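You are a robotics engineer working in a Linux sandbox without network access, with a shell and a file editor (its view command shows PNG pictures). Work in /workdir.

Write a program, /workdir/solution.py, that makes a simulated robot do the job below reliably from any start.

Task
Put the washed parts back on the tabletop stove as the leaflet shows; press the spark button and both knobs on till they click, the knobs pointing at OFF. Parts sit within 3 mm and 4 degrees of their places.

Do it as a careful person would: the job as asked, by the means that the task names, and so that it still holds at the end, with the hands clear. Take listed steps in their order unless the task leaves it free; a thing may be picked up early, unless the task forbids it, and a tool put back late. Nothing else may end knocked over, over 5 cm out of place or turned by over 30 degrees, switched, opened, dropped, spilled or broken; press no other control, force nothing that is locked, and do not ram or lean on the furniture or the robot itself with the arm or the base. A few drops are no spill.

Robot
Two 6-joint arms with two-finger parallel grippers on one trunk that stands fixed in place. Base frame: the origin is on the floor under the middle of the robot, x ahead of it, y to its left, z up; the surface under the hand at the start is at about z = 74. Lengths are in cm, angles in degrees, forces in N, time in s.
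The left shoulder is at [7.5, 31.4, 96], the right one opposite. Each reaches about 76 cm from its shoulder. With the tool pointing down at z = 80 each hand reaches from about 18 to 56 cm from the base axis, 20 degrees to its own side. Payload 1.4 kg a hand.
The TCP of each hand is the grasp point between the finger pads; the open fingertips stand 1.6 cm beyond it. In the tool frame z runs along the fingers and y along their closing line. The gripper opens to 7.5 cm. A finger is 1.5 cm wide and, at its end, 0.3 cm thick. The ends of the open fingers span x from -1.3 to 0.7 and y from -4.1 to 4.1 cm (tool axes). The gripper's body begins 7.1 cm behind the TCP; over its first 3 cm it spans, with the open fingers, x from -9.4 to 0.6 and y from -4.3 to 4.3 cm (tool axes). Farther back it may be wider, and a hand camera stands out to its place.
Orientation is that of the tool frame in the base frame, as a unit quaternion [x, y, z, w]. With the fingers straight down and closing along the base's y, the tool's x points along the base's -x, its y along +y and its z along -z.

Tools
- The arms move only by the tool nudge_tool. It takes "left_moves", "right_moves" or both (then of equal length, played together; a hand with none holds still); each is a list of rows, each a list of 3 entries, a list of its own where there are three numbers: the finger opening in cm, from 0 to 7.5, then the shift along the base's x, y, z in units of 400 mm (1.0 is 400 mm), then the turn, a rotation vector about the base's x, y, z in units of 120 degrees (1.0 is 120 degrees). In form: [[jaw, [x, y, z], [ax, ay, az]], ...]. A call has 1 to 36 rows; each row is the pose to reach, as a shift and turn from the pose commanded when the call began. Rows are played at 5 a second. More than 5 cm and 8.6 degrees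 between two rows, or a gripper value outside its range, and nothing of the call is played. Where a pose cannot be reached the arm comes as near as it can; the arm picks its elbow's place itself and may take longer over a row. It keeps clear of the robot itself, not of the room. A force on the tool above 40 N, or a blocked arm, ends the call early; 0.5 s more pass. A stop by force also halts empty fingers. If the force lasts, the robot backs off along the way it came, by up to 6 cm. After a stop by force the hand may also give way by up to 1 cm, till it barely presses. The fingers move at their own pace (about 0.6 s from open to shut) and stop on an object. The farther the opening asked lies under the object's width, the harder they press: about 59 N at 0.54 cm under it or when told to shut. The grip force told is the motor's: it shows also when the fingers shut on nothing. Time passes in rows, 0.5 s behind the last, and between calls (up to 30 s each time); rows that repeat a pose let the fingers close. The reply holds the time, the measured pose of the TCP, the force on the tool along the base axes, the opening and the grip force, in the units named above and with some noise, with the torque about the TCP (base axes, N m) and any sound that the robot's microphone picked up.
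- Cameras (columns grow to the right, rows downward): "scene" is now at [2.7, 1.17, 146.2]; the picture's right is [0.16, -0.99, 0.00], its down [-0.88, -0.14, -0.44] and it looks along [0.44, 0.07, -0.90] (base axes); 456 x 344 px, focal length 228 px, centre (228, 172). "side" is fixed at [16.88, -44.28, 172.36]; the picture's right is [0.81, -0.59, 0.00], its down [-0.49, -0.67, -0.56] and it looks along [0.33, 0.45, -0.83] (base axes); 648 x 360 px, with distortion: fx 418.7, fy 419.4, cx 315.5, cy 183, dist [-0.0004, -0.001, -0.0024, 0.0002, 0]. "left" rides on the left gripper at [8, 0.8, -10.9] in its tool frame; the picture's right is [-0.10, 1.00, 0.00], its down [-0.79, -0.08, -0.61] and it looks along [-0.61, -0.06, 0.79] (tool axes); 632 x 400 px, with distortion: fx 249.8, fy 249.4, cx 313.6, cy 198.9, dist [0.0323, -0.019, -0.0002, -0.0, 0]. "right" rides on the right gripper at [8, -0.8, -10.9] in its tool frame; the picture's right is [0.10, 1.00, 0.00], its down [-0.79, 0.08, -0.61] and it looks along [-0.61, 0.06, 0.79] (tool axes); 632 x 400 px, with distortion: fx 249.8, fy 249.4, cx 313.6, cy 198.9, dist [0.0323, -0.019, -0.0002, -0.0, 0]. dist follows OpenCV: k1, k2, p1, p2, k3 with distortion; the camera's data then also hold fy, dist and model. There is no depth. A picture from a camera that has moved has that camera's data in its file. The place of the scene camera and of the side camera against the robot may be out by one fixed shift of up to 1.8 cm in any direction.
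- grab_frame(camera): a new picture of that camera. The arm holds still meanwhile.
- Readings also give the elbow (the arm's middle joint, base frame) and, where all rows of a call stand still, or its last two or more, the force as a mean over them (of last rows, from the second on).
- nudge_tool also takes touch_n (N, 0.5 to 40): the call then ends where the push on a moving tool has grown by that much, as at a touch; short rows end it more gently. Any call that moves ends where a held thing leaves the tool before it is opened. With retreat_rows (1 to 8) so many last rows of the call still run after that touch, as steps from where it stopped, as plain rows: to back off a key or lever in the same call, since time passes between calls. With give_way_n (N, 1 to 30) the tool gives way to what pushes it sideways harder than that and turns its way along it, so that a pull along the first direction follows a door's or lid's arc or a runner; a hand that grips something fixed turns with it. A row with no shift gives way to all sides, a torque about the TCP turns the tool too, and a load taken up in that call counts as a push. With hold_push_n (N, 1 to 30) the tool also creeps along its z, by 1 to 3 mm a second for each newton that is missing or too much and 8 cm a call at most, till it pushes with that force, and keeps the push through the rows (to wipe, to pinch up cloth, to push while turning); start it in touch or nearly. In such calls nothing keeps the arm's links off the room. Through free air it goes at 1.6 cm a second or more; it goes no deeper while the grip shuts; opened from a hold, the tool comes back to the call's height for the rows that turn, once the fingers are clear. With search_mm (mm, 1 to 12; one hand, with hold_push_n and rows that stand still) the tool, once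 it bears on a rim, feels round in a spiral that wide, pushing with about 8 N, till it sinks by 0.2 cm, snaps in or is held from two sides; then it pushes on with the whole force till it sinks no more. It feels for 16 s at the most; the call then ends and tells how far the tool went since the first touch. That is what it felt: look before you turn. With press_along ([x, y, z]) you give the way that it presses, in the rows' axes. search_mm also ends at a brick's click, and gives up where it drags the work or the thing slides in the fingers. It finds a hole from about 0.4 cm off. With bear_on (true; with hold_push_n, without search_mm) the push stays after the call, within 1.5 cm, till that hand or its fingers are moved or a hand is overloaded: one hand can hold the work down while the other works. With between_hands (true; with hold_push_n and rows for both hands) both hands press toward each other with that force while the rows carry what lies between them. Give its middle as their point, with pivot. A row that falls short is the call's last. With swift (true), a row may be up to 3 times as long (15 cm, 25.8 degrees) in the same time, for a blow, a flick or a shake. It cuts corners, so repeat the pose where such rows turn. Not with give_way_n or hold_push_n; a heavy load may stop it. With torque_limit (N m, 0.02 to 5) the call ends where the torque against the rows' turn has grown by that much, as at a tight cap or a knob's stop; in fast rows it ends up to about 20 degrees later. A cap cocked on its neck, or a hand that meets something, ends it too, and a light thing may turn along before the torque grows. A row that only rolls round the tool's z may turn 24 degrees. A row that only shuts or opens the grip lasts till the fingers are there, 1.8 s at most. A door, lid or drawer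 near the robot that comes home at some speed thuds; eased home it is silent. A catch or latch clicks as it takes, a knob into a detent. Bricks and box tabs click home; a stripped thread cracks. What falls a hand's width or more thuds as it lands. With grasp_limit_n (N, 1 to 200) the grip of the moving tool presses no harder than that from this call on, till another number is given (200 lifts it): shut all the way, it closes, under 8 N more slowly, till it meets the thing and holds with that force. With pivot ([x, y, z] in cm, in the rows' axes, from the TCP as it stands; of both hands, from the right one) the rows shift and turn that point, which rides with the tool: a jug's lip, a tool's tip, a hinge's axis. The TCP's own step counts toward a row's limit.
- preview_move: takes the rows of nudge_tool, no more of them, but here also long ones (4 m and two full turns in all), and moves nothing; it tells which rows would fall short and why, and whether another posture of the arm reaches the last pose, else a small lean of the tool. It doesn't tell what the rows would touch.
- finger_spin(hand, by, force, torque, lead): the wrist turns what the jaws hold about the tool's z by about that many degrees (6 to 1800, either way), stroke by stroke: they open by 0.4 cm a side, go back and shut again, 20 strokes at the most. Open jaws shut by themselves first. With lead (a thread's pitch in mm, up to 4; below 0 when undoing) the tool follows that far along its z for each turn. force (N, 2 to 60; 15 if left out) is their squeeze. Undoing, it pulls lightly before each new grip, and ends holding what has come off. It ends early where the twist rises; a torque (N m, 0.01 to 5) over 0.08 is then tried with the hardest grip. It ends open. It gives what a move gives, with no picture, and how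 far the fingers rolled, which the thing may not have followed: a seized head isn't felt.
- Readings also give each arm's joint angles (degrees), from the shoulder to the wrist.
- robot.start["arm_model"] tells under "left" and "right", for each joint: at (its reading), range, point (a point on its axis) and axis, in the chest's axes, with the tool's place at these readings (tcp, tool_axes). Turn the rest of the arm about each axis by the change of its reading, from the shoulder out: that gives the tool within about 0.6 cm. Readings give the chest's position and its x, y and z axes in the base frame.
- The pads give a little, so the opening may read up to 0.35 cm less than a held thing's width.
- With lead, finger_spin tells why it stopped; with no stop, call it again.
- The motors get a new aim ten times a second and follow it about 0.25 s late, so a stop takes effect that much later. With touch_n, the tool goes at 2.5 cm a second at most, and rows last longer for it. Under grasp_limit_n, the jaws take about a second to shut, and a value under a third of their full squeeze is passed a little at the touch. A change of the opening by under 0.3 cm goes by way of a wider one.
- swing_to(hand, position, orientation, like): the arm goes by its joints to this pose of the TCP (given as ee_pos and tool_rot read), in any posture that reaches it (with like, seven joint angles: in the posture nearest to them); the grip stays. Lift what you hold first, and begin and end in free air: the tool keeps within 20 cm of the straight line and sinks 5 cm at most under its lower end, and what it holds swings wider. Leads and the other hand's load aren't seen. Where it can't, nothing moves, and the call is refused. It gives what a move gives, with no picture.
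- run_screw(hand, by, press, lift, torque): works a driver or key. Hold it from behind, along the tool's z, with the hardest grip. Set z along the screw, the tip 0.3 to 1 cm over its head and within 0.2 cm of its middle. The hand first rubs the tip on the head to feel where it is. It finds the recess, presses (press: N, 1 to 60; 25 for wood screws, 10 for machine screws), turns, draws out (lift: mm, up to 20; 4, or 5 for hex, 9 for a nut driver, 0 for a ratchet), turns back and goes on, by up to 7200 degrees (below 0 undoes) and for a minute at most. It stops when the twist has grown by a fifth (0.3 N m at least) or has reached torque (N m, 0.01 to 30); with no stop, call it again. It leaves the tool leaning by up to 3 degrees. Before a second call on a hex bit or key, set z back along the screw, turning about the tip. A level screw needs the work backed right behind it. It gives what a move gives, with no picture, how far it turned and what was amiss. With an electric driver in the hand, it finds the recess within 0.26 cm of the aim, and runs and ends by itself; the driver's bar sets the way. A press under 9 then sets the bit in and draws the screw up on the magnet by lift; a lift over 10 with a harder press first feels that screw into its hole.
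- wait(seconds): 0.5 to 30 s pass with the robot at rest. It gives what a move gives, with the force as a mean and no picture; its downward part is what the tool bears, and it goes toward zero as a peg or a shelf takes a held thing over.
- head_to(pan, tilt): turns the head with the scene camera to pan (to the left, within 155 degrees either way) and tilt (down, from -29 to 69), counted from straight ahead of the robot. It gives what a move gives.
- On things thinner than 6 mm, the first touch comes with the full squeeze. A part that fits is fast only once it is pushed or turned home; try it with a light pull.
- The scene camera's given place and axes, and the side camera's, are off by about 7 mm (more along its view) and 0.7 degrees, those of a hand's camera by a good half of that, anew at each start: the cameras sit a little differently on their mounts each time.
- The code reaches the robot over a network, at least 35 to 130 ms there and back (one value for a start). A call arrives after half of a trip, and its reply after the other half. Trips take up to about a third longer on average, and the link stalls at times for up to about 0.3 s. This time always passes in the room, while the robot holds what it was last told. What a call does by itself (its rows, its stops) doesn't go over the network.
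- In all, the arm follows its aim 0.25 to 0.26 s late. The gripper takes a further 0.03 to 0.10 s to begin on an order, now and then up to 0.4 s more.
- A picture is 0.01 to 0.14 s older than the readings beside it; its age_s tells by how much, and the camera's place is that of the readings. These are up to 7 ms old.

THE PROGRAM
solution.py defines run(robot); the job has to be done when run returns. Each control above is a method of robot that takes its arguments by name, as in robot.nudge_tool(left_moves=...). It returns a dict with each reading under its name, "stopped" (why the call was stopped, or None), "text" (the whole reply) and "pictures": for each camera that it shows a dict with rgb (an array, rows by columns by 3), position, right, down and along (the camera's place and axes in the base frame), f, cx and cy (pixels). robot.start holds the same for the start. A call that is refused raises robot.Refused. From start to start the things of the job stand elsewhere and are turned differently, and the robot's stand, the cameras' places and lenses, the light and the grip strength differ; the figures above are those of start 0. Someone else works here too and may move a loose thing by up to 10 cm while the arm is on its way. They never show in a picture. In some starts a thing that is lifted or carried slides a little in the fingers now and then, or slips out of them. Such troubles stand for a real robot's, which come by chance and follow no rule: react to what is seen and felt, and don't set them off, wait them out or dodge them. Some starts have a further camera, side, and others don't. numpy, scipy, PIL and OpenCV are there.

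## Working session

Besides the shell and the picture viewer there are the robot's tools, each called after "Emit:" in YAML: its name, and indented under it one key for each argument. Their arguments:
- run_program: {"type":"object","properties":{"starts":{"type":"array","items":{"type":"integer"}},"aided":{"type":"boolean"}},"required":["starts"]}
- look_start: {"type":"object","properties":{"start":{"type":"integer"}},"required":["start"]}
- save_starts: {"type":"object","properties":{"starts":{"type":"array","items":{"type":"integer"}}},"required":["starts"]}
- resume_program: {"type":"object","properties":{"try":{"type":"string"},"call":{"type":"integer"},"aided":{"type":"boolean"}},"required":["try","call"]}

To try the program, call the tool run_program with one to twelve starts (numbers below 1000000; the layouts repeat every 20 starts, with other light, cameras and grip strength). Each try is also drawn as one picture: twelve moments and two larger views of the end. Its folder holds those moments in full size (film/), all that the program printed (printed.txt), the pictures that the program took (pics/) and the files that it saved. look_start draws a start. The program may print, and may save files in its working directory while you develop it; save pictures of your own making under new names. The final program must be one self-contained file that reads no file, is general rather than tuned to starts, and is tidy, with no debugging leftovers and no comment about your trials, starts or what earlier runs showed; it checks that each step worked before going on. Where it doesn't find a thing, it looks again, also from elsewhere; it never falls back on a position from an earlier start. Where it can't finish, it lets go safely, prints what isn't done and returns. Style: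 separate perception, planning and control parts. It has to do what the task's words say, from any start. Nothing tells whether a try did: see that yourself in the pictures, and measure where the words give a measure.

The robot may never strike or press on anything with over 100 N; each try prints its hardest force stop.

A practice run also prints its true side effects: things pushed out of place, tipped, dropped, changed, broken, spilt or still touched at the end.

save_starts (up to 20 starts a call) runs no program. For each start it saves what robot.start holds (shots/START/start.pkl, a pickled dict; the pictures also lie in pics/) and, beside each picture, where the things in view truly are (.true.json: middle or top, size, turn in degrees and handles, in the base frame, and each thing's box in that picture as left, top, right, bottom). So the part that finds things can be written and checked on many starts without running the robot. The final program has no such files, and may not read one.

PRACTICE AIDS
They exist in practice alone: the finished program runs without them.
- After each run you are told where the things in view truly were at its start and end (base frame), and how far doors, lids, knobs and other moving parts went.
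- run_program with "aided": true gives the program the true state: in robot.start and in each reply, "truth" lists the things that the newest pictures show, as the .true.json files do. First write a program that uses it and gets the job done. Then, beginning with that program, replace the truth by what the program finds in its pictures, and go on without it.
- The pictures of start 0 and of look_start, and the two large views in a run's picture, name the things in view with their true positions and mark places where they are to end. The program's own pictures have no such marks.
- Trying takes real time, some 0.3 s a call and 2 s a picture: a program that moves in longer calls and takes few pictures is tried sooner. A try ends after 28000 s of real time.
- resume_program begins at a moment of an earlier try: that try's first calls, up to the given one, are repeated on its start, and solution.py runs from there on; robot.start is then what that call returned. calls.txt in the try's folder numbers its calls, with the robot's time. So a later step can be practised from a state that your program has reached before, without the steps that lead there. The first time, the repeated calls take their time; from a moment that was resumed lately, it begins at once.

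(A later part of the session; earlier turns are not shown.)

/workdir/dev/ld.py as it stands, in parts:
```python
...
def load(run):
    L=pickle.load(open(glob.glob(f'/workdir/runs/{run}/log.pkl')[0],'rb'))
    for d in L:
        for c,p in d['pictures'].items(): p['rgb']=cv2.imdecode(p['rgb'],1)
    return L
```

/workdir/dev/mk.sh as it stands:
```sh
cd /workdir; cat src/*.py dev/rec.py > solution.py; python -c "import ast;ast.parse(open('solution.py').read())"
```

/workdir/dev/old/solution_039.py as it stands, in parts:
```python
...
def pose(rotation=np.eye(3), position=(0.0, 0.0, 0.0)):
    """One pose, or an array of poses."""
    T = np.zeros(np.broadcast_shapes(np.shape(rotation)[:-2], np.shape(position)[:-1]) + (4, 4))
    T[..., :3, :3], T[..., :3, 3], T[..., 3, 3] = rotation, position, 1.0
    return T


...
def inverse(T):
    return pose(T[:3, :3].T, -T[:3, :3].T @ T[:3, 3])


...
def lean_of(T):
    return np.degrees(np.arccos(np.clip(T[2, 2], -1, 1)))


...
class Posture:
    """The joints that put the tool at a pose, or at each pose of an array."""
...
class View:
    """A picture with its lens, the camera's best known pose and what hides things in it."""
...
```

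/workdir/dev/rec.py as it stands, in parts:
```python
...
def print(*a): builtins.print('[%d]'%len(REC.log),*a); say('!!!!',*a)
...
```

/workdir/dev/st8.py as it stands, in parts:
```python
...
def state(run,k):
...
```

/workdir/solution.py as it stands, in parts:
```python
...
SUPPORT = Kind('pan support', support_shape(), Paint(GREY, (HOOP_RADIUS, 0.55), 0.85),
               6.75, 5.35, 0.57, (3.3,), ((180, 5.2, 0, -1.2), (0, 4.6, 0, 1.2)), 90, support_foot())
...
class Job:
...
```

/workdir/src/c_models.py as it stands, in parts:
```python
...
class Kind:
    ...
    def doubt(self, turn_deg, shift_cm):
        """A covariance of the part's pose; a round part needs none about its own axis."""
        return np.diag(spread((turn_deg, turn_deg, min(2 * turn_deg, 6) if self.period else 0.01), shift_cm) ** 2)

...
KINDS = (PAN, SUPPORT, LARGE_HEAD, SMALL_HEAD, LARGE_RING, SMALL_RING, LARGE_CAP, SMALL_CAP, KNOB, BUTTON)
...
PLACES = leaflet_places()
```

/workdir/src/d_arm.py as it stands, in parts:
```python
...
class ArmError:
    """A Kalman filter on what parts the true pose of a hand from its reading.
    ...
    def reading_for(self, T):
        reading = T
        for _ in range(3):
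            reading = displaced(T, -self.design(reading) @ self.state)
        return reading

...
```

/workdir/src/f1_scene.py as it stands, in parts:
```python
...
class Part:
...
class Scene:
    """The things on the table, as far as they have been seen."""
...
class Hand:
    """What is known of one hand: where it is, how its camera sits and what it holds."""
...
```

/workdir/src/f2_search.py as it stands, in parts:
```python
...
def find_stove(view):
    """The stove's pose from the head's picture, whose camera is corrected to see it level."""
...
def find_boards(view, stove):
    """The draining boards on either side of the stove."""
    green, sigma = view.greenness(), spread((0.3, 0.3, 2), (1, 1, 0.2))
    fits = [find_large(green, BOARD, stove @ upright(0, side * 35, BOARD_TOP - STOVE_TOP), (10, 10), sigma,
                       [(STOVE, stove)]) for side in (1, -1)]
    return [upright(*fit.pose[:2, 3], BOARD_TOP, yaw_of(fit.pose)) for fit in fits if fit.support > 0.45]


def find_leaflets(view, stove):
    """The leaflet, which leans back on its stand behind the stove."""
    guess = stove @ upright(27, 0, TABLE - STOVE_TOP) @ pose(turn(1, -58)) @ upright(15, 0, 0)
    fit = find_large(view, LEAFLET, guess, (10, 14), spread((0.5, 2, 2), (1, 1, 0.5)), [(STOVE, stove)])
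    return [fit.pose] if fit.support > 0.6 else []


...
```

```bash
cd /workdir && cat src/f1_scene.py; cat > dev/y1.py <<'E'
import json,sys,glob
exec(open('dev/old/solution_039.py').read())
def tool_of(f,hand):
    j=json.load(open(f)); C=pose(np.array([j['right'],j['down'],j['along']]).T,j['position'])
    s=1 if hand=='left' else -1
    R=np.array([[-0.10*s,1,0],[-0.79,-0.08*s,-0.61],[-0.61,-0.06*s,0.79]]).T; u,_,v=np.linalg.svd(R)
    return C@inverse(pose(u@v,(8,0.8*s,-10.9)))
if __name__=='__main__':
  for f in sorted(glob.glob(f'runs/{sys.argv[1]}/pics/*t.json')):
    k=int(f.split('/')[-1][:3]); h=f.split('_')[-1][:-5]
    if int(sys.argv[2])<=k<=int(sys.argv[3]):
        T=tool_of(f,h); P=Posture(h,T); print(k,h,T[:3,3].round(1),'lean %.0f'%(180-lean_of(T)),P.joints.round(1),'lee %.1f slack %.2f'%(P.leeway,P.slack))
E
export OMP_NUM_THREADS=1; python dev/y1.py 039_start1044 85 120; python dev/y1.py 039_start1036 160 195
```

```text
# ======================================================================================
# Perception: where the things and the hands are
# ======================================================================================

class Mishap(Exception):
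    """A step did not go as planned."""


class Slip(Mishap):
    """The held part has left the fingers."""


class Doubt(Mishap):
    """A part may not be what it was taken for."""

    def __init__(self, part, message):
        super().__init__(message)
        self.part = part


class NotFound(Mishap):
    """A part has been looked for all over, in vain."""


class StoveLost(Mishap):
    """A picture does not show the stove where it should."""


@dataclass(eq=False)
class Part:
    kind: Kind
    pose: np.ndarray
    covariance: np.ndarray
    merit: float = 1.0     # of the sighting that told what it is
    checked: bool = False  # by a second look
    place: Place = None    # once it is seen to sit there


def misfit(part, goal):
    """How far a part is from a goal: to the side, upward, and by its greatest angle."""
    local = inverse(goal) @ part.pose
    yaw = abs(wrap(yaw_of(local), part.kind.period)) if part.kind.period else 0.0
    return np.hypot(*local[:2, 3]), local[2, 3], max(lean_of(local), yaw)


class Scene:
    """The things on the table, as far as they have been seen."""

    def __init__(self):
        self.stove, self.leaflets, self.boards, self.parts = None, [], [], []
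        self.approached = None    # the place to which a part is on its way
        self.fallen = set()       # the kinds of the parts that may have turned over,
        self.propped = set()      # and of those that may lie on other things

    def landmarks(self, but=None):
        return [(STOVE, self.stove)] + [(p.kind.shape, p.pose) for p in self.parts if p.place and p is not but]

    def things(self, *but):
        return [(STOVE, self.stove)] + [(p.kind.shape, p.pose) for p in self.parts if p not in but]

    def fixtures(self):
        return [(STOVE, self.stove)] + [(LEAFLET, T) for T in self.leaflets] + [(BOARD, T) for T in self.boards]

    def obstacles(self, *but):
        return self.fixtures() + self.things(*but)[1:]

    def goal(self, place):
        return self.stove @ place.local

    def entry(self, place):
        """Where a part must go in: a support follows its pan, which has some play."""
        goal = self.goal(place)
        for part in self.parts if place.kind is SUPPORT else ():
            if part.place and part.kind is PAN and gap_between(part.pose, goal) < 1:
                return shifted(goal, level(part.pose - goal))
        return goal

    def open_places(self):
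        return [place for place in PLACES if not any(p.place is place for p in self.parts)]

    def covered(self, place):
        """Whether a later part sits over this place."""
        return any(gap_between(later.local, place.local) < 1 and later not in self.open_places()
                   for later in PLACES[PLACES.index(place) + 1:])

    def move_stove(self, motion):
        self.stove = motion @ self.stove
        for part in self.parts:
            if part.place:
                part.pose = motion @ part.pose

    def loose(self, kind):
        return [p for p in self.parts if p.kind.proper is kind and not p.place]

    def missing(self):
        return [kind for kind in KINDS
                if sum(p.kind.proper is kind for p in self.parts) < sum(place.kind is kind for place in PLACES)]

    def admit(self, new):
        """Take in a sighted part, unless better sightings leave no room for it."""
        def lies_over(upper, lower):
            return upper.kind in self.propped and carry(inverse(upper.pose), lower.pose[:3, 3])[2] < -0.7

        def clash(part):
            small, large = sorted([part.kind.radius, new.kind.radius])
            stacked = part.kind is not kind and (wanted and part.place or lies_over(part, new) or lies_over(new, part))
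            in_hoop = small < large == SUPPORT.radius
            return gap_between(part.pose, new.pose) < large < 2.7 * small and not (stacked or in_hoop)

        def rank(part):    # a long outline is seldom an illusion, whereas a pan's hole looks much like a disc
            return part.merit + 0.6 * (part.kind in (PAN, SUPPORT))

        kind = new.kind.proper
        wanted = kind in self.missing()
        rivals = [p for p in self.parts if clash(p)]
        if not wanted and not any(p.kind.proper is kind for p in rivals):
            rivals.append(min(self.parts, key=lambda p: (p.kind.proper is not kind, bool(p.place), p.merit)))
        if all(rank(p) < rank(new) and not p.place for p in rivals):
            self.parts = [p for p in self.parts if p not in rivals] + [new]

    def resting(self, kind, point):
        """The poses in which a part may stand on what lies under this point, and the covariance of each."""
        def outside(T, half):
            local = carry(inverse(T), point)[:2]
            axis = (np.abs(local) - half).argmax()
            return abs(local[axis]) - half[axis], tuple(np.sign(local[axis]) * T[:3, axis])

        def flat(height):
            return upright(*point[:2], height)

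        steady = kind.doubt(0.7, (0.4, 0.4, 0.2))
        off_board, outward = min([outside(T, BOARD_HALF) for T in self.boards], default=(0.0, UP))
        if outside(self.stove, STOVE_HALF)[0] < 0:
            clear = all(gap_between(flat(0), self.goal(place)) > kind.radius + place.kind.radius for place in PLACES)
            return [flat(STOVE_TOP)], steady if clear else kind.doubt(8.0, (0.4, 0.4, 0.6))
        if not -0.7 < off_board < kind.radius + 0.7:
            return [flat(BOARD_TOP if off_board < 0 else TABLE)], steady
        midway, slope = flat((TABLE + BOARD_TOP) / 2), (BOARD_TOP - TABLE) / (kind.radius + max(off_board, 0.3))
        leaning = midway @ pose(from_rotvec(slope * np.cross(UP, outward)), 0.15 * UP)
        return [midway, leaning], kind.doubt(min(20 / kind.radius, 9.0), (0.4, 0.4, 0.3))

    def track(self, part, view, doubt, upset, fresh):
        """Update a part from a picture; False if it isn't there.

        `doubt` is added to the part's covariance, or the greater `upset` if that fits the picture far better.
        A part that was seen just before (`fresh`) is less readily taken to be upset or gone.
        """
        bodies, others = [(part.kind.shape, pose())], self.things(part)
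        lead, least = (0.3, 0.45) if fresh else (0.12, 0.53)
        fit = search_pose(view, bodies, part.pose, part.covariance + doubt, others)
        if fit.support + lead < 0.97:
            wide = search_pose(view, bodies, part.pose, part.covariance + upset, others)
            fit = wide if wide.support > fit.support + lead else fit
        if fit.support < least or fit.seen < 20:
            return False
        spin = 0 if part.kind.period else yaw_of(inverse(part.pose) @ fit.pose)
        part.pose, part.covariance = fit.pose @ upright(0, 0, 0, -spin), fit.covariance
        return True


class Hand:
    """What is known of one hand: where it is, how its camera sits and what it holds."""

    SLIDE = (4, 11, 4), (0.7, 0.25, 0.7)    # turn and shift of a part that slides, in the tool's axes

    def __init__(self, name, reply, picture):
        self.name, self.error = name, ArmError(name)
        self.note(reply)
        self.lens = View(picture)
        self.stated_mount = inverse(self.error.reading) @ self.lens.stated
        self.mount, self.mount_doubt = self.stated_mount, np.diag(spread(0.4, 0.4) ** 2)
        self.aim, self.jaw = self.error.reading, FULL_OPENING    # where the last order would bring it on average
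        self.part, self.hold = None, None    # the part in its fingers, and its pose in the tool's frame
        self.sees_stove = False              # in its newest picture
        self.balked = []                     # poses at which it has lately failed

    @property
    def tool(self):
        return self.error.true_pose()

    def note(self, reply):
        rotation = Rotation.from_quat(reply[f'{self.name}_tool_rot']).as_matrix()
        self.error.follow(pose(rotation, reply[f'{self.name}_ee_pos']))
        self.width = reply[f'{self.name}_grip_width']

    def calibrate(self, picture):
        """Find how the camera sits from where it shows the empty fingers."""
        view = View(picture)
        view.camera = self.mount
        fit = search_pose(view, [(finger_outline(self.name, self.width), pose())], pose(), self.mount_doubt)
        if fit.support > 0.6:
            self.mount = inverse(fit.pose) @ self.mount
            self.mount_doubt = fit.covariance + np.diag(spread(0.05, 0.02) ** 2)
        return fit.support > 0.6

    def view(self, picture):
        view = View(picture)
        self.error.follow(view.stated @ inverse(self.stated_mount))
        view.camera = self.tool @ self.mount
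        view.screens = [(gripper_shape(self.name, self.width), inverse(self.mount))]
        return view

    def window(self, points):
        """Which points (camera frame) are well inside the picture and clear of the open gripper."""
        rays = grid(np.arange(-80, 81), np.arange(-80, 81), [50.0])
        free = self.lens.inside(self.lens.pixels(rays))
        free &= ~gripper_shape(self.name, FULL_OPENING).blocks(carry(self.mount, rays), self.mount[:3, 3])
        free = cv2.erode(free.reshape(161, 161).astype(np.uint8), np.ones((7, 7)))
        cells = np.clip(50 * points[..., :2] / np.maximum(points[..., 2:], 1e-3) + 80.5, 0, 160).astype(int)
        return free[cells[..., 0], cells[..., 1]]

    def locate(self, view, scene):
        """Correct the hand's pose by what the picture shows of the stove; False if it doesn't show it."""
        tool, held = self.tool, [(self.part.kind.shape, self.tool @ self.hold)] if self.part else []
        frame = pose(position=tool[:3, 3])
        bodies = [(shape, inverse(frame) @ T) for shape, T in scene.landmarks(self.part)]
        fit = search_pose(view, bodies, frame, self.error.uncertainty(), held)
        plain = fit.seen > 1200
        if plain and fit.support < 0.6:
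            self.error.allow_for_flex()
            fit = search_pose(view, bodies, frame, self.error.uncertainty(), held)
        if fit.support < (0.57 if plain else 0.73) or fit.seen < 100:
            return False
        self.error.learn(frame @ inverse(fit.pose) @ tool, fit.information)
        view.camera = self.tool @ self.mount
        return True

    def looseness(self, hold, turn_deg, shift_cm):
        """The covariance of a held part's pose if it turns and slides this much between the pads."""
        axes = self.tool[:3, :3]
        effect = np.kron(np.eye(2), axes)
        effect[3:, :3] = np.cross(axes.T, axes @ hold[:3, 3]).T
        return effect @ np.diag(spread(turn_deg, shift_cm) ** 2) @ effect.T

    def measure_hold(self, view, scene, turn_deg, shift_cm, fresh):
        """Update the held part's pose from a picture; False if it isn't seen in the fingers."""
        part, carried = self.part, self.tool @ self.hold
        axes = np.kron(np.eye(2), carried[:3, :3] @ part.pose[:3, :3].T)
        part.pose, part.covariance = carried, axes @ part.covariance @ axes.T
        doubt, upset = self.looseness(self.hold, turn_deg, shift_cm), self.looseness(self.hold, *self.SLIDE)
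        found = scene.track(part, view, doubt, upset, fresh) or self.find_swung(view, scene)
        self.hold = inverse(self.tool) @ part.pose
        return found

    def find_swung(self, view, scene):
        """Look for the held part where it hangs if it has swung far round between the pads."""
        part, pads = self.part, pose(position=(0, 0, 0.8))
        holds = [pads @ pose(turn(1, swing)) @ inverse(pads) @ self.hold for swing in (-55, -28, 28, 55)]
        fits = [search_pose(view, [(part.kind.shape, pose())], self.tool @ hold, self.looseness(hold, *self.SLIDE),
                            scene.things(part)) for hold in holds]
        for fit in sorted(fits, key=lambda fit: -fit.support):
            if fit.support > 0.7 and fit.seen > 60:
                part.pose, part.covariance = fit.pose, fit.covariance
                return True
        return False
85 left [41.1  6.5 83.1] lean 5 [-33.1  44.7  76.2  54.5  87.5   3.2] lee 33.5 slack 7.47
89 left [41.2  6.7 88.7] lean 5 [-33.1  41.9  68.   65.6  88.    3. ] lee 22.4 slack 5.68
93 right [ 50.7 -48.5  82.4] lean 7 [-25.   57.   55.1  61.   89.4  32.1] lee 27.0 slack 3.32
95 right [ 50.6 -48.6  78.5] lean 6 [-24.9  60.5  57.4  56.1  88.4  32.5] lee 31.9 slack 3.69
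97 right [ 50.7 -48.6  76.8] lean 7 [-24.8  61.7  59.1  52.8  88.1  32.5] lee 35.2 slack 3.98
101 right [ 50.6 -48.6  78.8] lean 6 [-24.8  60.1  57.4  56.4  88.1  32.5] lee 31.6 slack 3.70
105 right [ 48.8 -13.6  88.1] lean 8 [20.7 49.  56.7 66.9 91.9 -4.1] lee 21.1 slack 3.57
107 right [ 48.8 -13.5  84.1] lean 8 [20.8 50.2 63.6 58.7 91.9 -4.1] lee 29.3 slack 4.81
113 right [ 48.7 -13.4  82.7] lean 8 [20.7 50.7 65.9 56.  92.4 -4.2] lee 32.0 slack 5.25
117 right [ 48.8 -13.4  88.2] lean 8 [20.7 49.  56.4 67.1 92.6 -4.2] lee 20.9 slack 3.53
163 right [ 62.9 -19.1  87.5] lean 35 [10.5 51.9 57.5 36.  92.4 -5.2] lee 52.0 slack 3.71
167 right [ 66.8 -16.8  86.7] lean 40 [12.1 60.8 44.8 34.8 91.5 -3.7] lee 42.8 slack 1.88
171 right [ 66.7 -16.8  86.5] lean 40 [12.1 60.4 46.1 33.9 91.6 -3.7] lee 44.1 slack 2.04
175 right [ 66.3 -13.7  86.6] lean 40 [17.4 64.5 37.8 39.5 78.4 11.9] lee 35.8 slack 1.14
179 right [ 66.8 -20.6  85.4] lean 44 [  5.7  56.6  57.7  24.1 106.4 -18.9] lee 55.7 slack 3.75
181 right [ 55.3 -16.1  87.6] lean 14 [  6.5  58.8  44.1  76.3 104.   95.2] lee 11.7 slack 1.80
185 right [ 66.8 -20.7  85.3] lean 44 [  5.7  56.2  58.8  23.2 106.3 -19. ] lee 56.8 slack 3.93
189 left [39.5 39.9 95.2] lean 2 [14.9 28.1 76.  77.3 88.8 16.9] lee 10.7 slack 7.42
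191 left [47.3 31.8 95. ] lean 2 [  8.7  36.   64.1  81.8  89.5 -78.9] lee 6.2 slack 4.89
194 left [47.2  7.9 95.2] lean 16 [ -17.7   38.4   63.6   75.1   74.5 -105.7] lee 12.3 slack 4.81
```

```bash
cd /workdir && ls runs/039_start1044/pics | grep scene; sed -n 1,75p src/f2_search.py; cat > dev/y2.py <<'E'
import json,sys,glob
exec(open('dev/old/solution_039.py').read())
from PIL import Image
for f in sorted(glob.glob(f'runs/{sys.argv[1]}/pics/*scene.json')):
    p=json.load(open(f)); p['rgb']=np.array(Image.open(f[:-4]+'png').convert('RGB')); v=View(p)
    s=find_stove(v)
    if s is None: print(f,None); continue
    print(f,s[:3,3].round(1),[b[:3,3].round(1) for b in find_boards(v,s)],[l.round(2) for l in find_leaflets(v,s)])
E
export OMP_NUM_THREADS=1; python dev/y2.py 039_start1044; python dev/y1.py 039_start1036 130 260
```

```text
000_scene.json
000_scene.png
009_scene.json
009_scene.png


# ======================================================================================
# Perception: finding things whose place is not known
# ======================================================================================

def scan(view, shape, T, offsets, others=(), count=48):
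    """How well the picture bears out the shape at T when it is shifted by each of the offsets."""
    outline = outline_of(view, [(shape, pose())], T, others, count)
    if outline is None:
        return np.zeros(len(offsets))
    points, normal, tone = outline
    to_camera = inverse(view.camera)
    seen = carry(to_camera @ T, points) + (offsets @ to_camera[:3, :3].T)[:, None]
    return view.agreement(view.pixels(seen.astype(np.float32)), normal, tone).mean(1)


def find_large(view, shape, guess, half, sigma, others=()):
    """Fit a large thing that stands within `half` (x, y) of the guess, turned by up to 24 degrees."""
    offsets = grid(*(steps(-h, h, 1.0) for h in half), [0.0])
    trials = [pose(turn(2, yaw) @ guess[:3, :3], guess[:3, 3]) for yaw in range(-24, 25, 3)]
    scores = np.array([scan(view, shape, T, offsets, others, 100) for T in trials])
    i, j = np.unravel_index(scores.argmax(), scores.shape)
    return search_pose(view, [(shape, pose())], shifted(trials[i], offsets[j]), sigma, others)


def find_stove(view):
    """The stove's pose from the head's picture, whose camera is corrected to see it level."""
    fit = find_large(view, STOVE, upright(45, 5, STOVE_TOP), (22, 35), spread((0.7, 0.7, 2), 1.2))
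    if fit.support < 0.6:
        return None
    stove = upright(*fit.pose[:2, 3], STOVE_TOP, yaw_of(fit.pose))
    view.camera = stove @ inverse(fit.pose) @ view.camera
    return stove


def find_boards(view, stove):
    """The draining boards on either side of the stove."""
    green, sigma = view.greenness(), spread((0.3, 0.3, 2), (1, 1, 0.2))
    fits = [find_large(green, BOARD, stove @ upright(0, side * 35, BOARD_TOP - STOVE_TOP), (10, 10), sigma,
                       [(STOVE, stove)]) for side in (1, -1)]
    return [upright(*fit.pose[:2, 3], BOARD_TOP, yaw_of(fit.pose)) for fit in fits if fit.support > 0.45]


def find_leaflets(view, stove):
    """The leaflet, which leans back on its stand behind the stove."""
    guess = stove @ upright(27, 0, TABLE - STOVE_TOP) @ pose(turn(1, -58)) @ upright(15, 0, 0)
    fit = find_large(view, LEAFLET, guess, (10, 14), spread((0.5, 2, 2), (1, 1, 0.5)), [(STOVE, stove)])
    return [fit.pose] if fit.support > 0.6 else []


class Coverage:
    """Tiles on the table and on the stove's top, and how much each of them needs a look."""

    TILE = STOVE_HALF / [2, 3]

    def __init__(self, stove):
        local = grid(np.arange(-3, 7) + 0.5, np.arange(-10, 10) + 0.5) * self.TILE
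        on_stove = (np.abs(local) < STOVE_HALF).all(1)
        self.tiles = carry(stove, np.c_[local, np.where(on_stove, 0, (TABLE + BOARD_TOP) / 2 - STOVE_TOP)])
        beside = (np.abs(local[:, 1]) > 10) & (np.abs(local[:, 1]) < 52) & (local[:, 0] < 27)
        self.need = np.where(beside & ~on_stove, 1.0, 0.2)
        self.cameras = []    # of the looks so far

    def expect(self, points, radius):
        """Something may have come to lie within the radius of one of these points."""
        distance = np.linalg.norm(self.tiles[:, None, :2] - np.reshape(points, (-1, 3))[:, :2], axis=2).min(1)
        self.need = np.maximum(self.need, 0.1 + 2 / (1 + (distance / radius) ** 4))
        self.cameras = []

    def note(self, camera, quality):
        self.need *= 1 - 0.85 * quality
        self.cameras.append(camera)


runs/039_start1044/pics/000_scene.json [44.6  3.1 80.6] [array([48.2, 38.2, 74.6]), array([ 48.5, -31.3,  74.6])] [array([[ 5.500e-01, -1.500e-01, -8.200e-01,  7.944e+01],
       [ 8.000e-02,  9.900e-01, -1.300e-01,  3.900e-01],
       [ 8.300e-01,  0.000e+00,  5.500e-01,  8.721e+01],
       [ 0.000e+00,  0.000e+00,  0.000e+00,  1.000e+00]])]
runs/039_start1044/pics/009_scene.json [44.5  3.2 80.6] [array([48.2, 38.4, 74.6]), array([ 48.4, -31. ,  74.6])] [array([[ 5.500e-01, -1.500e-01, -8.200e-01,  7.957e+01],
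       [ 8.000e-02,  9.900e-01, -1.300e-01,  6.300e-01],
       [ 8.300e-01,  1.000e-02,  5.500e-01,  8.717e+01],
       [ 0.000e+00,  0.000e+00,  0.000e+00,  1.000e+00]])]
131 right [ 64.  -18.4  82. ] lean 30 [11.6 65.2 43.1 42.1 88.9 -0. ] lee 41.1 slack 1.68
133 right [ 64.2 -18.3  79.1] lean 29 [11.7 68.1 44.1 38.7 88.6 -0. ] lee 42.1 slack 1.79
135 right [ 64.1 -18.2  76.5] lean 29 [11.8 70.1 45.9 35.  88.6 -0. ] lee 43.9 slack 2.01
138 right [ 64.  -18.2  78.7] lean 29 [11.9 68.2 44.8 38.1 88.5  0.2] lee 42.8 slack 1.88
141 right [53.4 -2.1 88.7] lean 29 [30.7 49.6 56.9 44.6 89.5 -1. ] lee 43.4 slack 3.61
143 right [53.5 -2.1 85.3] lean 29 [30.7 50.7 63.  37.4 89.5 -1. ] lee 50.6 slack 4.68
146 right [53.7 -2.  83.2] lean 29 [30.7 51.9 65.6 33.  89.5 -1. ] lee 55.0 slack 5.18
149 right [53.6 -2.  88.2] lean 29 [30.7 49.5 58.4 42.7 89.4 -1. ] lee 45.3 slack 3.86
152 right [ 72.3 -17.5  81.2] lean 51 [  7.5  73.4  38.8  18.6 106.8 -15.7] lee 36.8 slack 1.22
154 right [ 72.5 -17.5  77.9] lean 52 [  7.5  76.4  40.7  13.1 107.  -15.5] lee 38.7 slack 1.42
156 right [ 72.6 -17.6  76.1] lean 52 [  7.4  78.8  40.2  11.1 107.  -15.5] lee 38.2 slack 1.37
163 right [ 62.9 -19.1  87.5] lean 35 [10.5 51.9 57.5 36.  92.4 -5.2] lee 52.0 slack 3.71
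167 right [ 66.8 -16.8  86.7] lean 40 [12.1 60.8 44.8 34.8 91.5 -3.7] lee 42.8 slack 1.88
171 right [ 66.7 -16.8  86.5] lean 40 [12.1 60.4 46.1 33.9 91.6 -3.7] lee 44.1 slack 2.04
175 right [ 66.3 -13.7  86.6] lean 40 [17.4 64.5 37.8 39.5 78.4 11.9] lee 35.8 slack 1.14
179 right [ 66.8 -20.6  85.4] lean 44 [  5.7  56.6  57.7  24.1 106.4 -18.9] lee 55.7 slack 3.75
181 right [ 55.3 -16.1  87.6] lean 14 [  6.5  58.8  44.1  76.3 104.   95.2] lee 11.7 slack 1.80
185 right [ 66.8 -20.7  85.3] lean 44 [  5.7  56.2  58.8  23.2 106.3 -19. ] lee 56.8 slack 3.93
189 left [39.5 39.9 95.2] lean 2 [14.9 28.1 76.  77.3 88.8 16.9] lee 10.7 slack 7.42
191 left [47.3 31.8 95. ] lean 2 [  8.7  36.   64.1  81.8  89.5 -78.9] lee 6.2 slack 4.89
194 left [47.2  7.9 95.2] lean 16 [ -17.7   38.4   63.6   75.1   74.5 -105.7] lee 12.3 slack 4.81
196 left [47.4 47.6 94.9] lean 14 [ 23.1  43.5  50.3  81.8 103.  -64.2] lee 6.2 slack 2.61
199 right [ 47.2 -40.1  95.1] lean 16 [ -1.9  32.9  72.8  74.9  74.3 -93.2] lee 13.1 slack 6.71
203 right [ 47.3 -16.1  94.8] lean 14 [  7.6  33.5  72.1  73.1 104.1  96.1] lee 14.9 slack 6.54
207 right [ 67.5 -19.9  86.3] lean 39 [  6.9  66.3  34.4  42.6 104.3 -19.3] lee 32.4 slack 0.83
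211 right [ 65.5 -13.5  85.5] lean 45 [18.2 56.  59.1 21.9 77.  10.9] lee 57.1 slack 3.99
213 right [ 47.3 -24.   94.7] lean 14 [ -3.2  33.9  71.3  76.4 103.8  85.1] lee 11.6 slack 6.38
217 right [ 65.7 -10.3  85.1] lean 45 [23.5 67.4 37.1 38.2 63.2 28. ] lee 35.1 slack 1.06
219 right [ 47.2 -31.8  94.9] lean 1 [-6.9 39.7 57.9 82.7 89.1 51.6] lee 5.3 slack 3.78
223 right [ 65.8 -10.1  85.4] lean 44 [23.5 69.6 31.7 41.6 63.4 28.1] lee 29.7 slack 0.63
225 right [47.2 -8.  94.7] lean 14 [ 18.4  37.4  65.8  73.  103.4 106.9] lee 11.1 slack 5.23
229 right [ 66.3 -13.8  86.4] lean 39 [17.2 64.5 38.1 39.4 78.6 12.1] lee 36.1 slack 1.16
233 right [ 66.8 -20.5  85.4] lean 44 [  5.8  56.2  58.7  23.3 106.3 -18.7] lee 56.7 slack 3.91
235 right [ 39.4 -24.1  94.7] lean 1 [ 9.4 25.8 80.6 74.5 89.3  7.4] lee 13.5 slack 8.52
237 right [47.3 -8.3 94.9] lean 15 [27.9 44.1 49.7 73.4 83.1 25.8] lee 14.6 slack 2.52
241 right [ 66.9 -20.8  85.2] lean 44 [  5.5  56.9  57.4  24.3 106.4 -18.9] lee 55.4 slack 3.70
243 right [ 39.3 -24.2  94.9] lean 1 [ 9.2 25.2 80.8 74.7 89.6  7.2] lee 13.3 slack 8.59
245 right [ 55.2 -24.2  87.8] lean 16 [ 7.2 56.6 43.  75.1 75.3 64.6] lee 12.9 slack 1.67
```

```bash
cd /workdir && cat > dev/t_dump.py <<'E'

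Job.ATTEMPTS=3
def dump(tag,scene,hand,**more):
    d=dict(stove=scene.stove,boards=scene.boards,leaflets=scene.leaflets,parts=[(p.kind.name,p.pose,p.place and p.place.name,p is hand.part) for p in scene.parts],
      hand=hand.name,err=dict(hand.error.__dict__),mount=hand.mount,width=hand.width,aim=hand.aim,hold=hand.hold,balked=hand.balked,**more)
    pickle.dump(d,open('dump_%s_%d.pkl'%(tag,len(REC.log)),'wb'))
_route=route
def route(scene,hand,end):
    try: return _route(scene,hand,end)
    except Mishap:
        dump('route',scene,hand,end=end); raise
_drop=drop_frame
def drop_frame(scene,hand,goal):
    r=_drop(scene,hand,goal)
    if r is None: dump('drop',scene,hand,goal=goal)
    return r
_pm=plan_move
def plan_move(scene,hands,part,place):
    dump('plan',scene,hands[1],place=place.name)
    if place.kind is SUPPORT: raise RuntimeError('enough')
    return _pm(scene,hands,part,place)
E
sh dev/mk.sh; cat dev/t_dump.py >> solution.py; python - <<'E'
import cv2,numpy as np
ims=[cv2.imread(f'/workdir/runs/039_start1036/pics/{k}_right.png') for k in (152,154,156,163)]
cv2.imwrite('/workdir/v/a.png',np.vstack([np.hstack(ims[:2]),np.hstack(ims[2:])]))
E
```

```text
(no output)
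```

View /workdir/v/a.png

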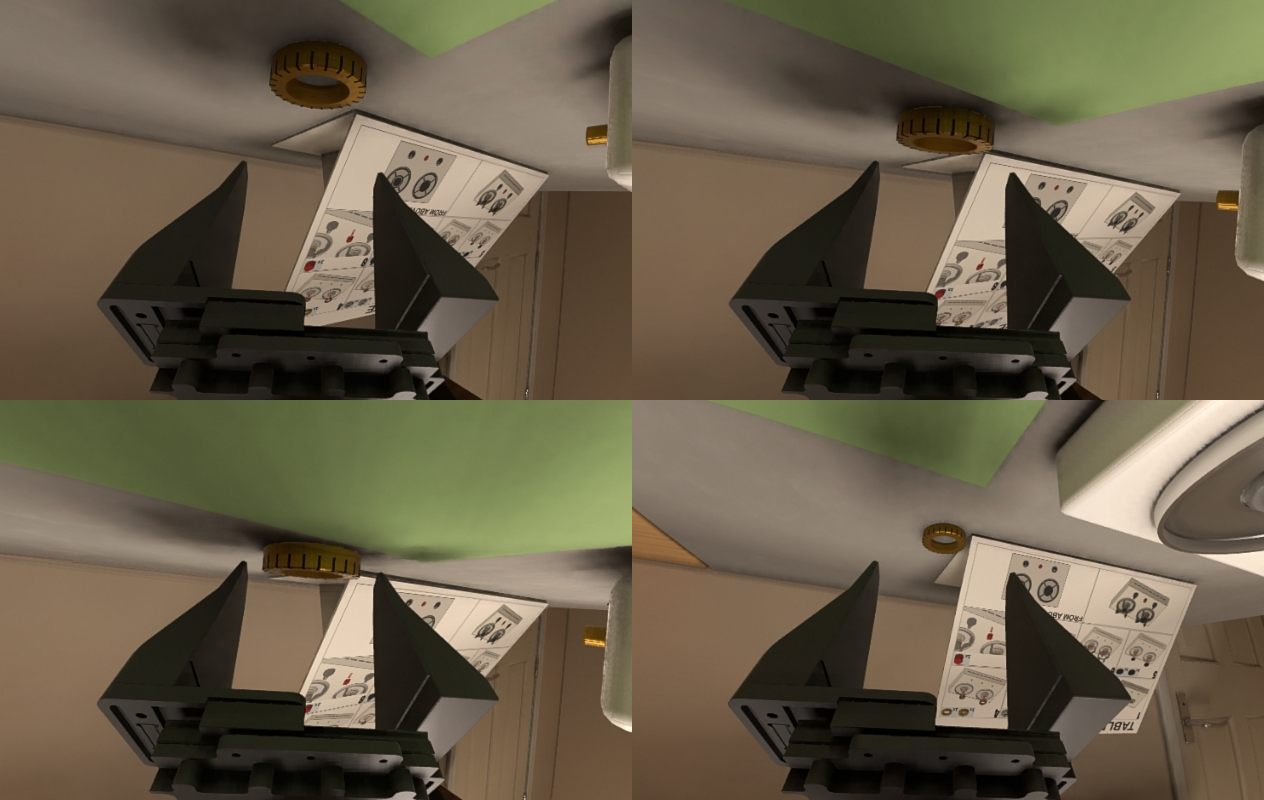

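Emit:
run_program:
  starts: [1044,1036,1043]
  aided: true

```text
start 1044: the program ran to its end; ended at 51 s after 31 calls; force stops 0; side effects: none; picture: runs/040_start1044/film.png
truly, at the start (base frame, cm): tabletop stove middle [42.9, 2.3, 78.3], turned -88.0 degrees; drip pan middle [55.9, 43.8, 75.3], turned -88.0 degrees; pan support middle [36.6, 43.0, 77.3], turned -88.0 degrees; large burner head middle [60.5, 29.3, 75.7], turned -88.0 degrees; large flame ring middle [50.6, -23.2, 75.2], turned -90.0 degrees; large burner cap middle [42.5, 28.5, 75.3], turned -88.0 degrees; drip pan middle [57.0, -45.1, 75.3], turned 44.0 degrees; pan support middle [38.0, -39.1, 77.3], turned 88.0 degrees; small burner head middle [59.0, -29.8, 75.7], turned 5.0 degrees; small flame ring middle [51.5, 28.9, 75.2], turned -88.0 degrees; small burner cap middle [38.7, -24.9, 75.3], turned -169.0 degrees; stove knob middle [33.9, 30.4, 76.0], turned 140.0 degrees; stove knob middle [30.4, -24.9, 76.0], turned -126.0 degrees; spark button middle [49.0, -29.0, 75.6], turned -89.0 degrees; teal draining board middle [46.7, 37.7, 74.3], turned -88.0 degrees; green draining board middle [46.1, -32.2, 74.3], turned -90.0 degrees
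truly, at the end (base frame, cm): tabletop stove middle [42.9, 2.3, 78.3], turned -88.0 degrees; drip pan middle [55.9, 43.8, 75.3], turned -88.0 degrees; pan support middle [36.6, 43.0, 77.3], turned -88.0 degrees; large burner head middle [60.5, 29.3, 75.7], turned -88.0 degrees; large flame ring middle [50.6, -23.2, 75.2], turned -90.0 degrees; large burner cap middle [42.5, 28.5, 75.3], turned -88.0 degrees; drip pan middle [57.0, -45.1, 75.3], turned 44.0 degrees; pan support middle [38.0, -39.1, 77.3], turned 88.0 degrees; small burner head middle [59.0, -29.8, 75.7], turned 5.0 degrees; small flame ring middle [51.5, 28.9, 75.2], turned -88.0 degrees; small burner cap middle [38.7, -24.9, 75.3], turned -169.0 degrees; stove knob middle [33.9, 30.4, 76.0], turned 140.0 degrees; stove knob middle [30.4, -24.9, 76.0], turned -126.0 degrees; spark button middle [49.0, -29.0, 75.6], turned -89.0 degrees; green draining board middle [46.1, -32.2, 74.3], turned -90.0 degrees; stove leaflet middle [78.1, -0.3, 87.3], turned -83.0 degrees
[20] the right arm has no free way; trying again
[21] the right arm has no free way; trying again
[22] the right arm has no free way; trying again
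[23] the right arm has no free way; trying again
[24] the right arm has no free way; trying again
[25] the right arm has no free way; trying again
[26] the right arm has no free way; trying again
[27] the right arm has no free way; trying again
[28] the right arm has no free way; trying again
[29] the right arm has no free way; trying again
[30] the right arm has no free way; trying again
[31] the right arm has no free way; trying again
[32] Not done: left drip pan, right drip pan, left large burner head, right small burner head, left large flame ring, right small flame ring, left large burner cap, right small burner cap, left pan support, right pan support, left stove knob, right stove knob, spark button.

start 1036: the program ran to its end; ended at 337 s after 230 calls; force stops 0; side effects: none; picture: runs/040_start1036/film.png
truly, at the start (base frame, cm): tabletop stove middle [50.6, 8.0, 78.3], turned -90.0 degrees; drip pan middle [60.6, 48.9, 75.3], turned -90.0 degrees; pan support middle [41.3, 48.9, 77.3], turned -90.0 degrees; large burner head middle [64.6, 34.2, 75.7], turned -90.0 degrees; large flame ring middle [73.9, -16.8, 74.6], turned 160.0 degrees; large burner cap middle [46.6, 34.2, 75.3], turned -90.0 degrees; drip pan middle [58.6, -39.6, 75.3], turned 11.0 degrees; pan support middle [40.6, -37.3, 77.3], turned -178.0 degrees; small burner head middle [64.6, -18.2, 75.7], turned -90.0 degrees; small flame ring middle [55.6, 34.2, 75.2], turned -90.0 degrees; small burner cap middle [57.8, -18.6, 75.3], turned 132.0 degrees; stove knob middle [37.6, 34.2, 76.0], turned -90.0 degrees; stove knob middle [33.4, -9.9, 75.4], turned -15.0 degrees; spark button middle [51.3, -20.1, 75.6], turned 1.0 degrees; green draining board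 middle [51.1, -27.2, 74.3], turned -90.0 degrees; teal draining board middle [51.1, 43.2, 74.3], turned -90.0 degrees
truly, at the end (base frame, cm): tabletop stove middle [50.6, 8.0, 78.3], turned -90.0 degrees; drip pan middle [54.0, 17.6, 81.3], turned -170.0 degrees; pan support middle [41.3, 48.9, 77.3], turned -90.0 degrees; large burner head middle [54.0, 17.6, 82.5], turned -100.0 degrees; large flame ring middle [54.1, 17.6, 83.6], turned -149.0 degrees; large burner cap middle [54.0, 17.6, 84.4], turned -110.0 degrees; drip pan middle [54.1, -1.5, 81.3], turned 8.0 degrees; pan support middle [40.6, -37.3, 77.3], turned -178.0 degrees; small burner head middle [54.0, -1.4, 82.5], turned -72.0 degrees; small flame ring middle [54.0, -1.5, 83.6], turned -129.0 degrees; small burner cap middle [54.0, -1.5, 84.4], turned 152.0 degrees; stove knob middle [37.6, 34.2, 76.0], turned -90.0 degrees; stove knob middle [33.4, -9.9, 75.4], turned -15.0 degrees; spark button middle [51.3, -20.1, 75.6], turned 1.0 degrees; green draining board middle [51.1, -27.2, 74.3], turned -90.0 degrees; stove leaflet middle [85.5, 10.1, 87.3], turned -88.0 degrees
[231] 
                                           ~~~~~~~~~^^^^^^^^^^^^^^^^^^^^^^^^^^^^^
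  File "solution.py", line 2372, in fill
    move, failures = plan_move(scene, self.driver.hands, self.lookout.part_for(place), place), 0
                     ~~~~~~~~~^^^^^^^^^^^^^^^^^^^^^^^^^^^^^^^^^^^^^^^^^^^^^^^^^^^^^^^^^^^^^^^
  File "solution.py", line 2538, in plan_move
    if place.kind is SUPPORT: raise RuntimeError('enough')
                              ^^^^^^^^^^^^^^^^^^^^^^^^^^^^
RuntimeError: enough

start 1043: the program ran to its end; ended at 367 s after 248 calls; force stops 0; side effects: none; picture: runs/040_start1043/film.png
truly, at the start (base frame, cm): tabletop stove middle [45.6, 18.0, 78.3], turned -90.0 degrees; drip pan middle [55.6, 58.9, 75.3], turned -90.0 degrees; pan support middle [36.3, 58.9, 77.3], turned -90.0 degrees; large burner head middle [59.6, 44.2, 75.7], turned -90.0 degrees; large flame ring middle [50.0, -7.3, 75.2], turned 63.0 degrees; large burner cap middle [41.6, 44.2, 75.3], turned -90.0 degrees; drip pan middle [54.6, -29.4, 75.3], turned 91.0 degrees; pan support middle [36.7, -23.4, 77.3], turned -92.0 degrees; small burner head middle [71.3, -13.2, 75.1], turned -39.0 degrees; small flame ring middle [50.6, 44.2, 75.2], turned -90.0 degrees; small burner cap middle [59.6, -8.0, 75.3], turned -103.0 degrees; stove knob middle [31.5, 45.6, 76.0], turned 147.0 degrees; stove knob middle [29.7, -7.1, 76.0], turned -82.0 degrees; spark button middle [41.8, -11.8, 75.6], turned -178.0 degrees; teal draining board middle [46.1, 53.2, 74.3], turned -90.0 degrees; green draining board middle [46.7, -18.0, 74.3], turned -92.0 degrees
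truly, at the end (base frame, cm): tabletop stove middle [45.6, 18.0, 78.3], turned -90.0 degrees; drip pan middle [49.0, 27.5, 81.3], turned 157.0 degrees; pan support middle [36.3, 58.9, 77.3], turned -90.0 degrees; large burner head middle [49.0, 27.4, 82.5], turned -110.0 degrees; large flame ring middle [49.1, 27.4, 83.6], turned 84.0 degrees; large burner cap middle [49.0, 27.5, 84.4], turned -110.0 degrees; drip pan middle [49.0, 8.4, 81.3], turned 55.0 degrees; pan support middle [36.7, -23.4, 77.3], turned -92.0 degrees; small burner head middle [48.9, 8.5, 82.5], turned 21.0 degrees; small flame ring middle [49.0, 8.5, 83.7], turned -139.0 degrees; small burner cap middle [57.6, -7.7, 75.3], turned -53.0 degrees; stove knob middle [31.5, 45.6, 76.0], turned 147.0 degrees; stove knob middle [29.7, -7.1, 76.0], turned -82.0 degrees; spark button middle [41.8, -11.8, 75.6], turned -178.0 degrees; teal draining board middle [46.1, 53.2, 74.3], turned -90.0 degrees; green draining board middle [46.7, -18.0, 74.3], turned -92.0 degrees
[234] the small burner cap cannot be put down as it is held; trying again
[235] the small burner cap cannot be put down as it is held; trying again
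[249] Not done: right small burner cap, left pan support, right pan support, left stove knob, right stove knob, spark button.
```

```bash
cd /workdir && cat > dev/y3.py <<'E'
import pickle,glob,sys
exec(''.join(open(f).read() for f in sorted(glob.glob('src/*.py'))))
np.set_printoptions(suppress=True,linewidth=170,precision=2)
def load(f):
    d=pickle.load(open(f,'rb')); s=Scene(); s.stove,s.boards,s.leaflets=d['stove'],d['boards'],d['leaflets']
    h=Hand.__new__(Hand); h.name=d['hand']; h.error=ArmError(h.name); h.error.__dict__.update(d['err'])
    h.mount,h.width,h.aim,h.hold,h.balked,h.part=d['mount'],d['width'],d['aim'],d['hold'],d['balked'],None
    for n,T,pl,held in d['parts']:
        k=next(k for k in KINDS if k.name==n); p=Part(k,T,k.doubt(1,.1)); p.place=next((q for q in PLACES if q.name==pl),None); s.parts.append(p)
        if held: h.part=p
    return s,h,d
E
export OMP_NUM_THREADS=1; ls runs/040_start1044 runs/040_start1043 runs/040_start1036 | tr '\n' ' '; head -40 runs/040_start1044/dev.txt | cut -c1-150; python - <<'E'
exec(open('dev/y3.py').read())
s,h,d=load('runs/040_start1044/dump_route_20.pkl')
print(h.error.state.reshape(6,6)); print(h.tool, d['end'])
for T in (h.tool,d['end']):
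    P=Posture(h.name,h.error.reading_for(T)); print(P.joints,P.leeway,P.slack, Posture(h.name,T).joints)
E
```

```text
runs/040_start1036: calls.txt dev.txt dump_plan_105.pkl dump_plan_126.pkl dump_plan_144.pkl dump_plan_166.pkl dump_plan_189.pkl dump_plan_210.pkl dump_plan_231.pkl dump_plan_30.pkl dump_plan_59.pkl dump_plan_86.pkl film film.png log.pkl pics printed.txt solution.py  runs/040_start1043: calls.txt dev.txt dump_drop_234.pkl dump_drop_235.pkl dump_plan_108.pkl dump_plan_126.pkl dump_plan_147.pkl dump_plan_164.pkl dump_plan_185.pkl dump_plan_204.pkl dump_plan_223.pkl dump_plan_31.pkl dump_plan_54.pkl dump_plan_86.pkl film film.png log.pkl pics printed.txt solution.py  runs/040_start1044: calls.txt dev.txt dump_route_20.pkl dump_route_21.pkl dump_route_22.pkl dump_route_23.pkl dump_route_24.pkl dump_route_25.pkl dump_route_26.pkl dump_route_27.pkl dump_route_28.pkl dump_route_29.pkl dump_route_30.pkl dump_route_31.pkl film film.png log.pkl pics printed.txt solution.py    calib left sup 0.97 [ 0.2 -0.4 -0.1 | 0.22  0.02 -0.21]
   calib right sup 0.98 [-0.1 -0.4 -0.1 | 0.46 -0.00 -0.00]
   calib right sup 0.98 [ 0.0 -0.0 -0.0 | 0.01 -0.00  0.00]
   pic 11 t14 r loc 0.99/1152 [-1.6  1.1 -2.9 | 2.80  0.39 -0.23] 
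     admit small burner head m1.35 at 61.8 -28.7 74.6 l0 y-0 TRUE [59.0, -29.8] y5.0 t0 z74.6
     admit large flame ring m1.52 at 53.2 -22.1 74.6 l0 y-0 TRUE [50.6, -23.2] y-90.0 t0 z74.6
     admit small flame ring m1.29 at 53.5 29.9 74.7 l0 y0 TRUE [51.5, 28.9] y-88.0 t0 z74.6
     admit spark button m1.53 at 51.7 -28.0 74.6 l0 y-0 TRUE [49.0, -29.0] y-89.0 t0 z74.6
   calib right sup 0.98 [ 0.0 -0.0 -0.0 | 0.00 -0.00  0.00]
   pic 13 t18 r loc 0.98/1312 [-0.8  0.1  0.2 |-0.05  0.10 -0.11] 
   calib right sup 0.97 [-0.0 -0.0  0.0 | 0.00  0.00 -0.00]
   pic 15 t24 r loc 0.99/1246 [-0.1  0.2  0.0 |-0.30 -0.08 -0.03] 
   pic 17 t29 r loc 0.00/0 [ 0.0  0.0  0.0 | 0.00  0.00  0.00] no stove
     admit drip pan m1.01 at 59.9 -44.0 74.7 l0 y0 TRUE [57.0, -45.1] y44.0 t0 z74.6
     admit drip pan m1.01 at 59.9 -44.0 74.7 l0 y-0 TRUE [57.0, -45.1] y44.0 t0 z74.6
     admit small burner head m1.39 at 61.7 -28.6 74.6 l0 y-0 TRUE [59.0, -29.8] y5.0 t0 z74.6
     admit small burner cap m1.47 at 41.3 -24.0 74.6 l0 y0 TRUE [38.7, -24.9] y-169.0 t0 z74.6
   pic 19 t32 r loc 0.99/247 [ 0.1 -0.1  0.1 |-0.03  0.10 -0.04] 
     admit small burner head m1.55 at 61.8 -28.7 74.3 l1 y-0 TRUE [59.0, -29.8] y5.0 t0 z74.6
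!!!! the right arm has no free way; trying again
!!!! the right arm has no free way; trying again
!!!! the right arm has no free way; trying again
!!!! the right arm has no free way; trying again
!!!! the right arm has no free way; trying again
!!!! the right arm has no free way; trying again
!!!! the right arm has no free way; trying again
!!!! the right arm has no free way; trying again
!!!! the right arm has no free way; trying again
!!!! the right arm has no free way; trying again
!!!! the right arm has no free way; trying again
!!!! the right arm has no free way; trying again
!!!! Not done: left drip pan, right drip pan, left large burner head, right small burner head, left large flame ring, right small flame ring, left lar
[[ 0.11  0.2   0.81  1.28 -1.63  3.8 ]
 [ 0.   -0.01  0.02  2.96  1.01  0.29]
 [-0.    0.   -0.   -0.04  0.07 -0.2 ]
 [-0.09 -0.02 -0.01 -0.01 -0.04 -0.01]
 [ 0.    0.    0.    0.07  0.06  0.07]
 [ 0.   -0.    0.   -0.03  0.02 -0.01]]
[[  0.    -1.     0.01  54.19]
 [ -0.96  -0.    -0.26 -21.04]
 [  0.26  -0.01  -0.96  87.79]
 [  0.     0.     0.     1.  ]] [[ -1.   0.   0.  25.]
 [  0.   1.   0. -48.]
 [ -0.   0.  -1.  99.]
 [  0.   0.   0.   1.]]
[ 19.85  54.02  52.94  76.25  77.16 -72.36] 11.74777419984973 2.986259931704531 [ 20.1   74.24  13.76  96.83  75.52 -69.43]
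[-43.55  -0.24 102.    76.05  91.13 -46.24] 0.15487369598023193 14.553421793459549 [-37.57   5.02  97.08  77.9   90.   -37.57]
```

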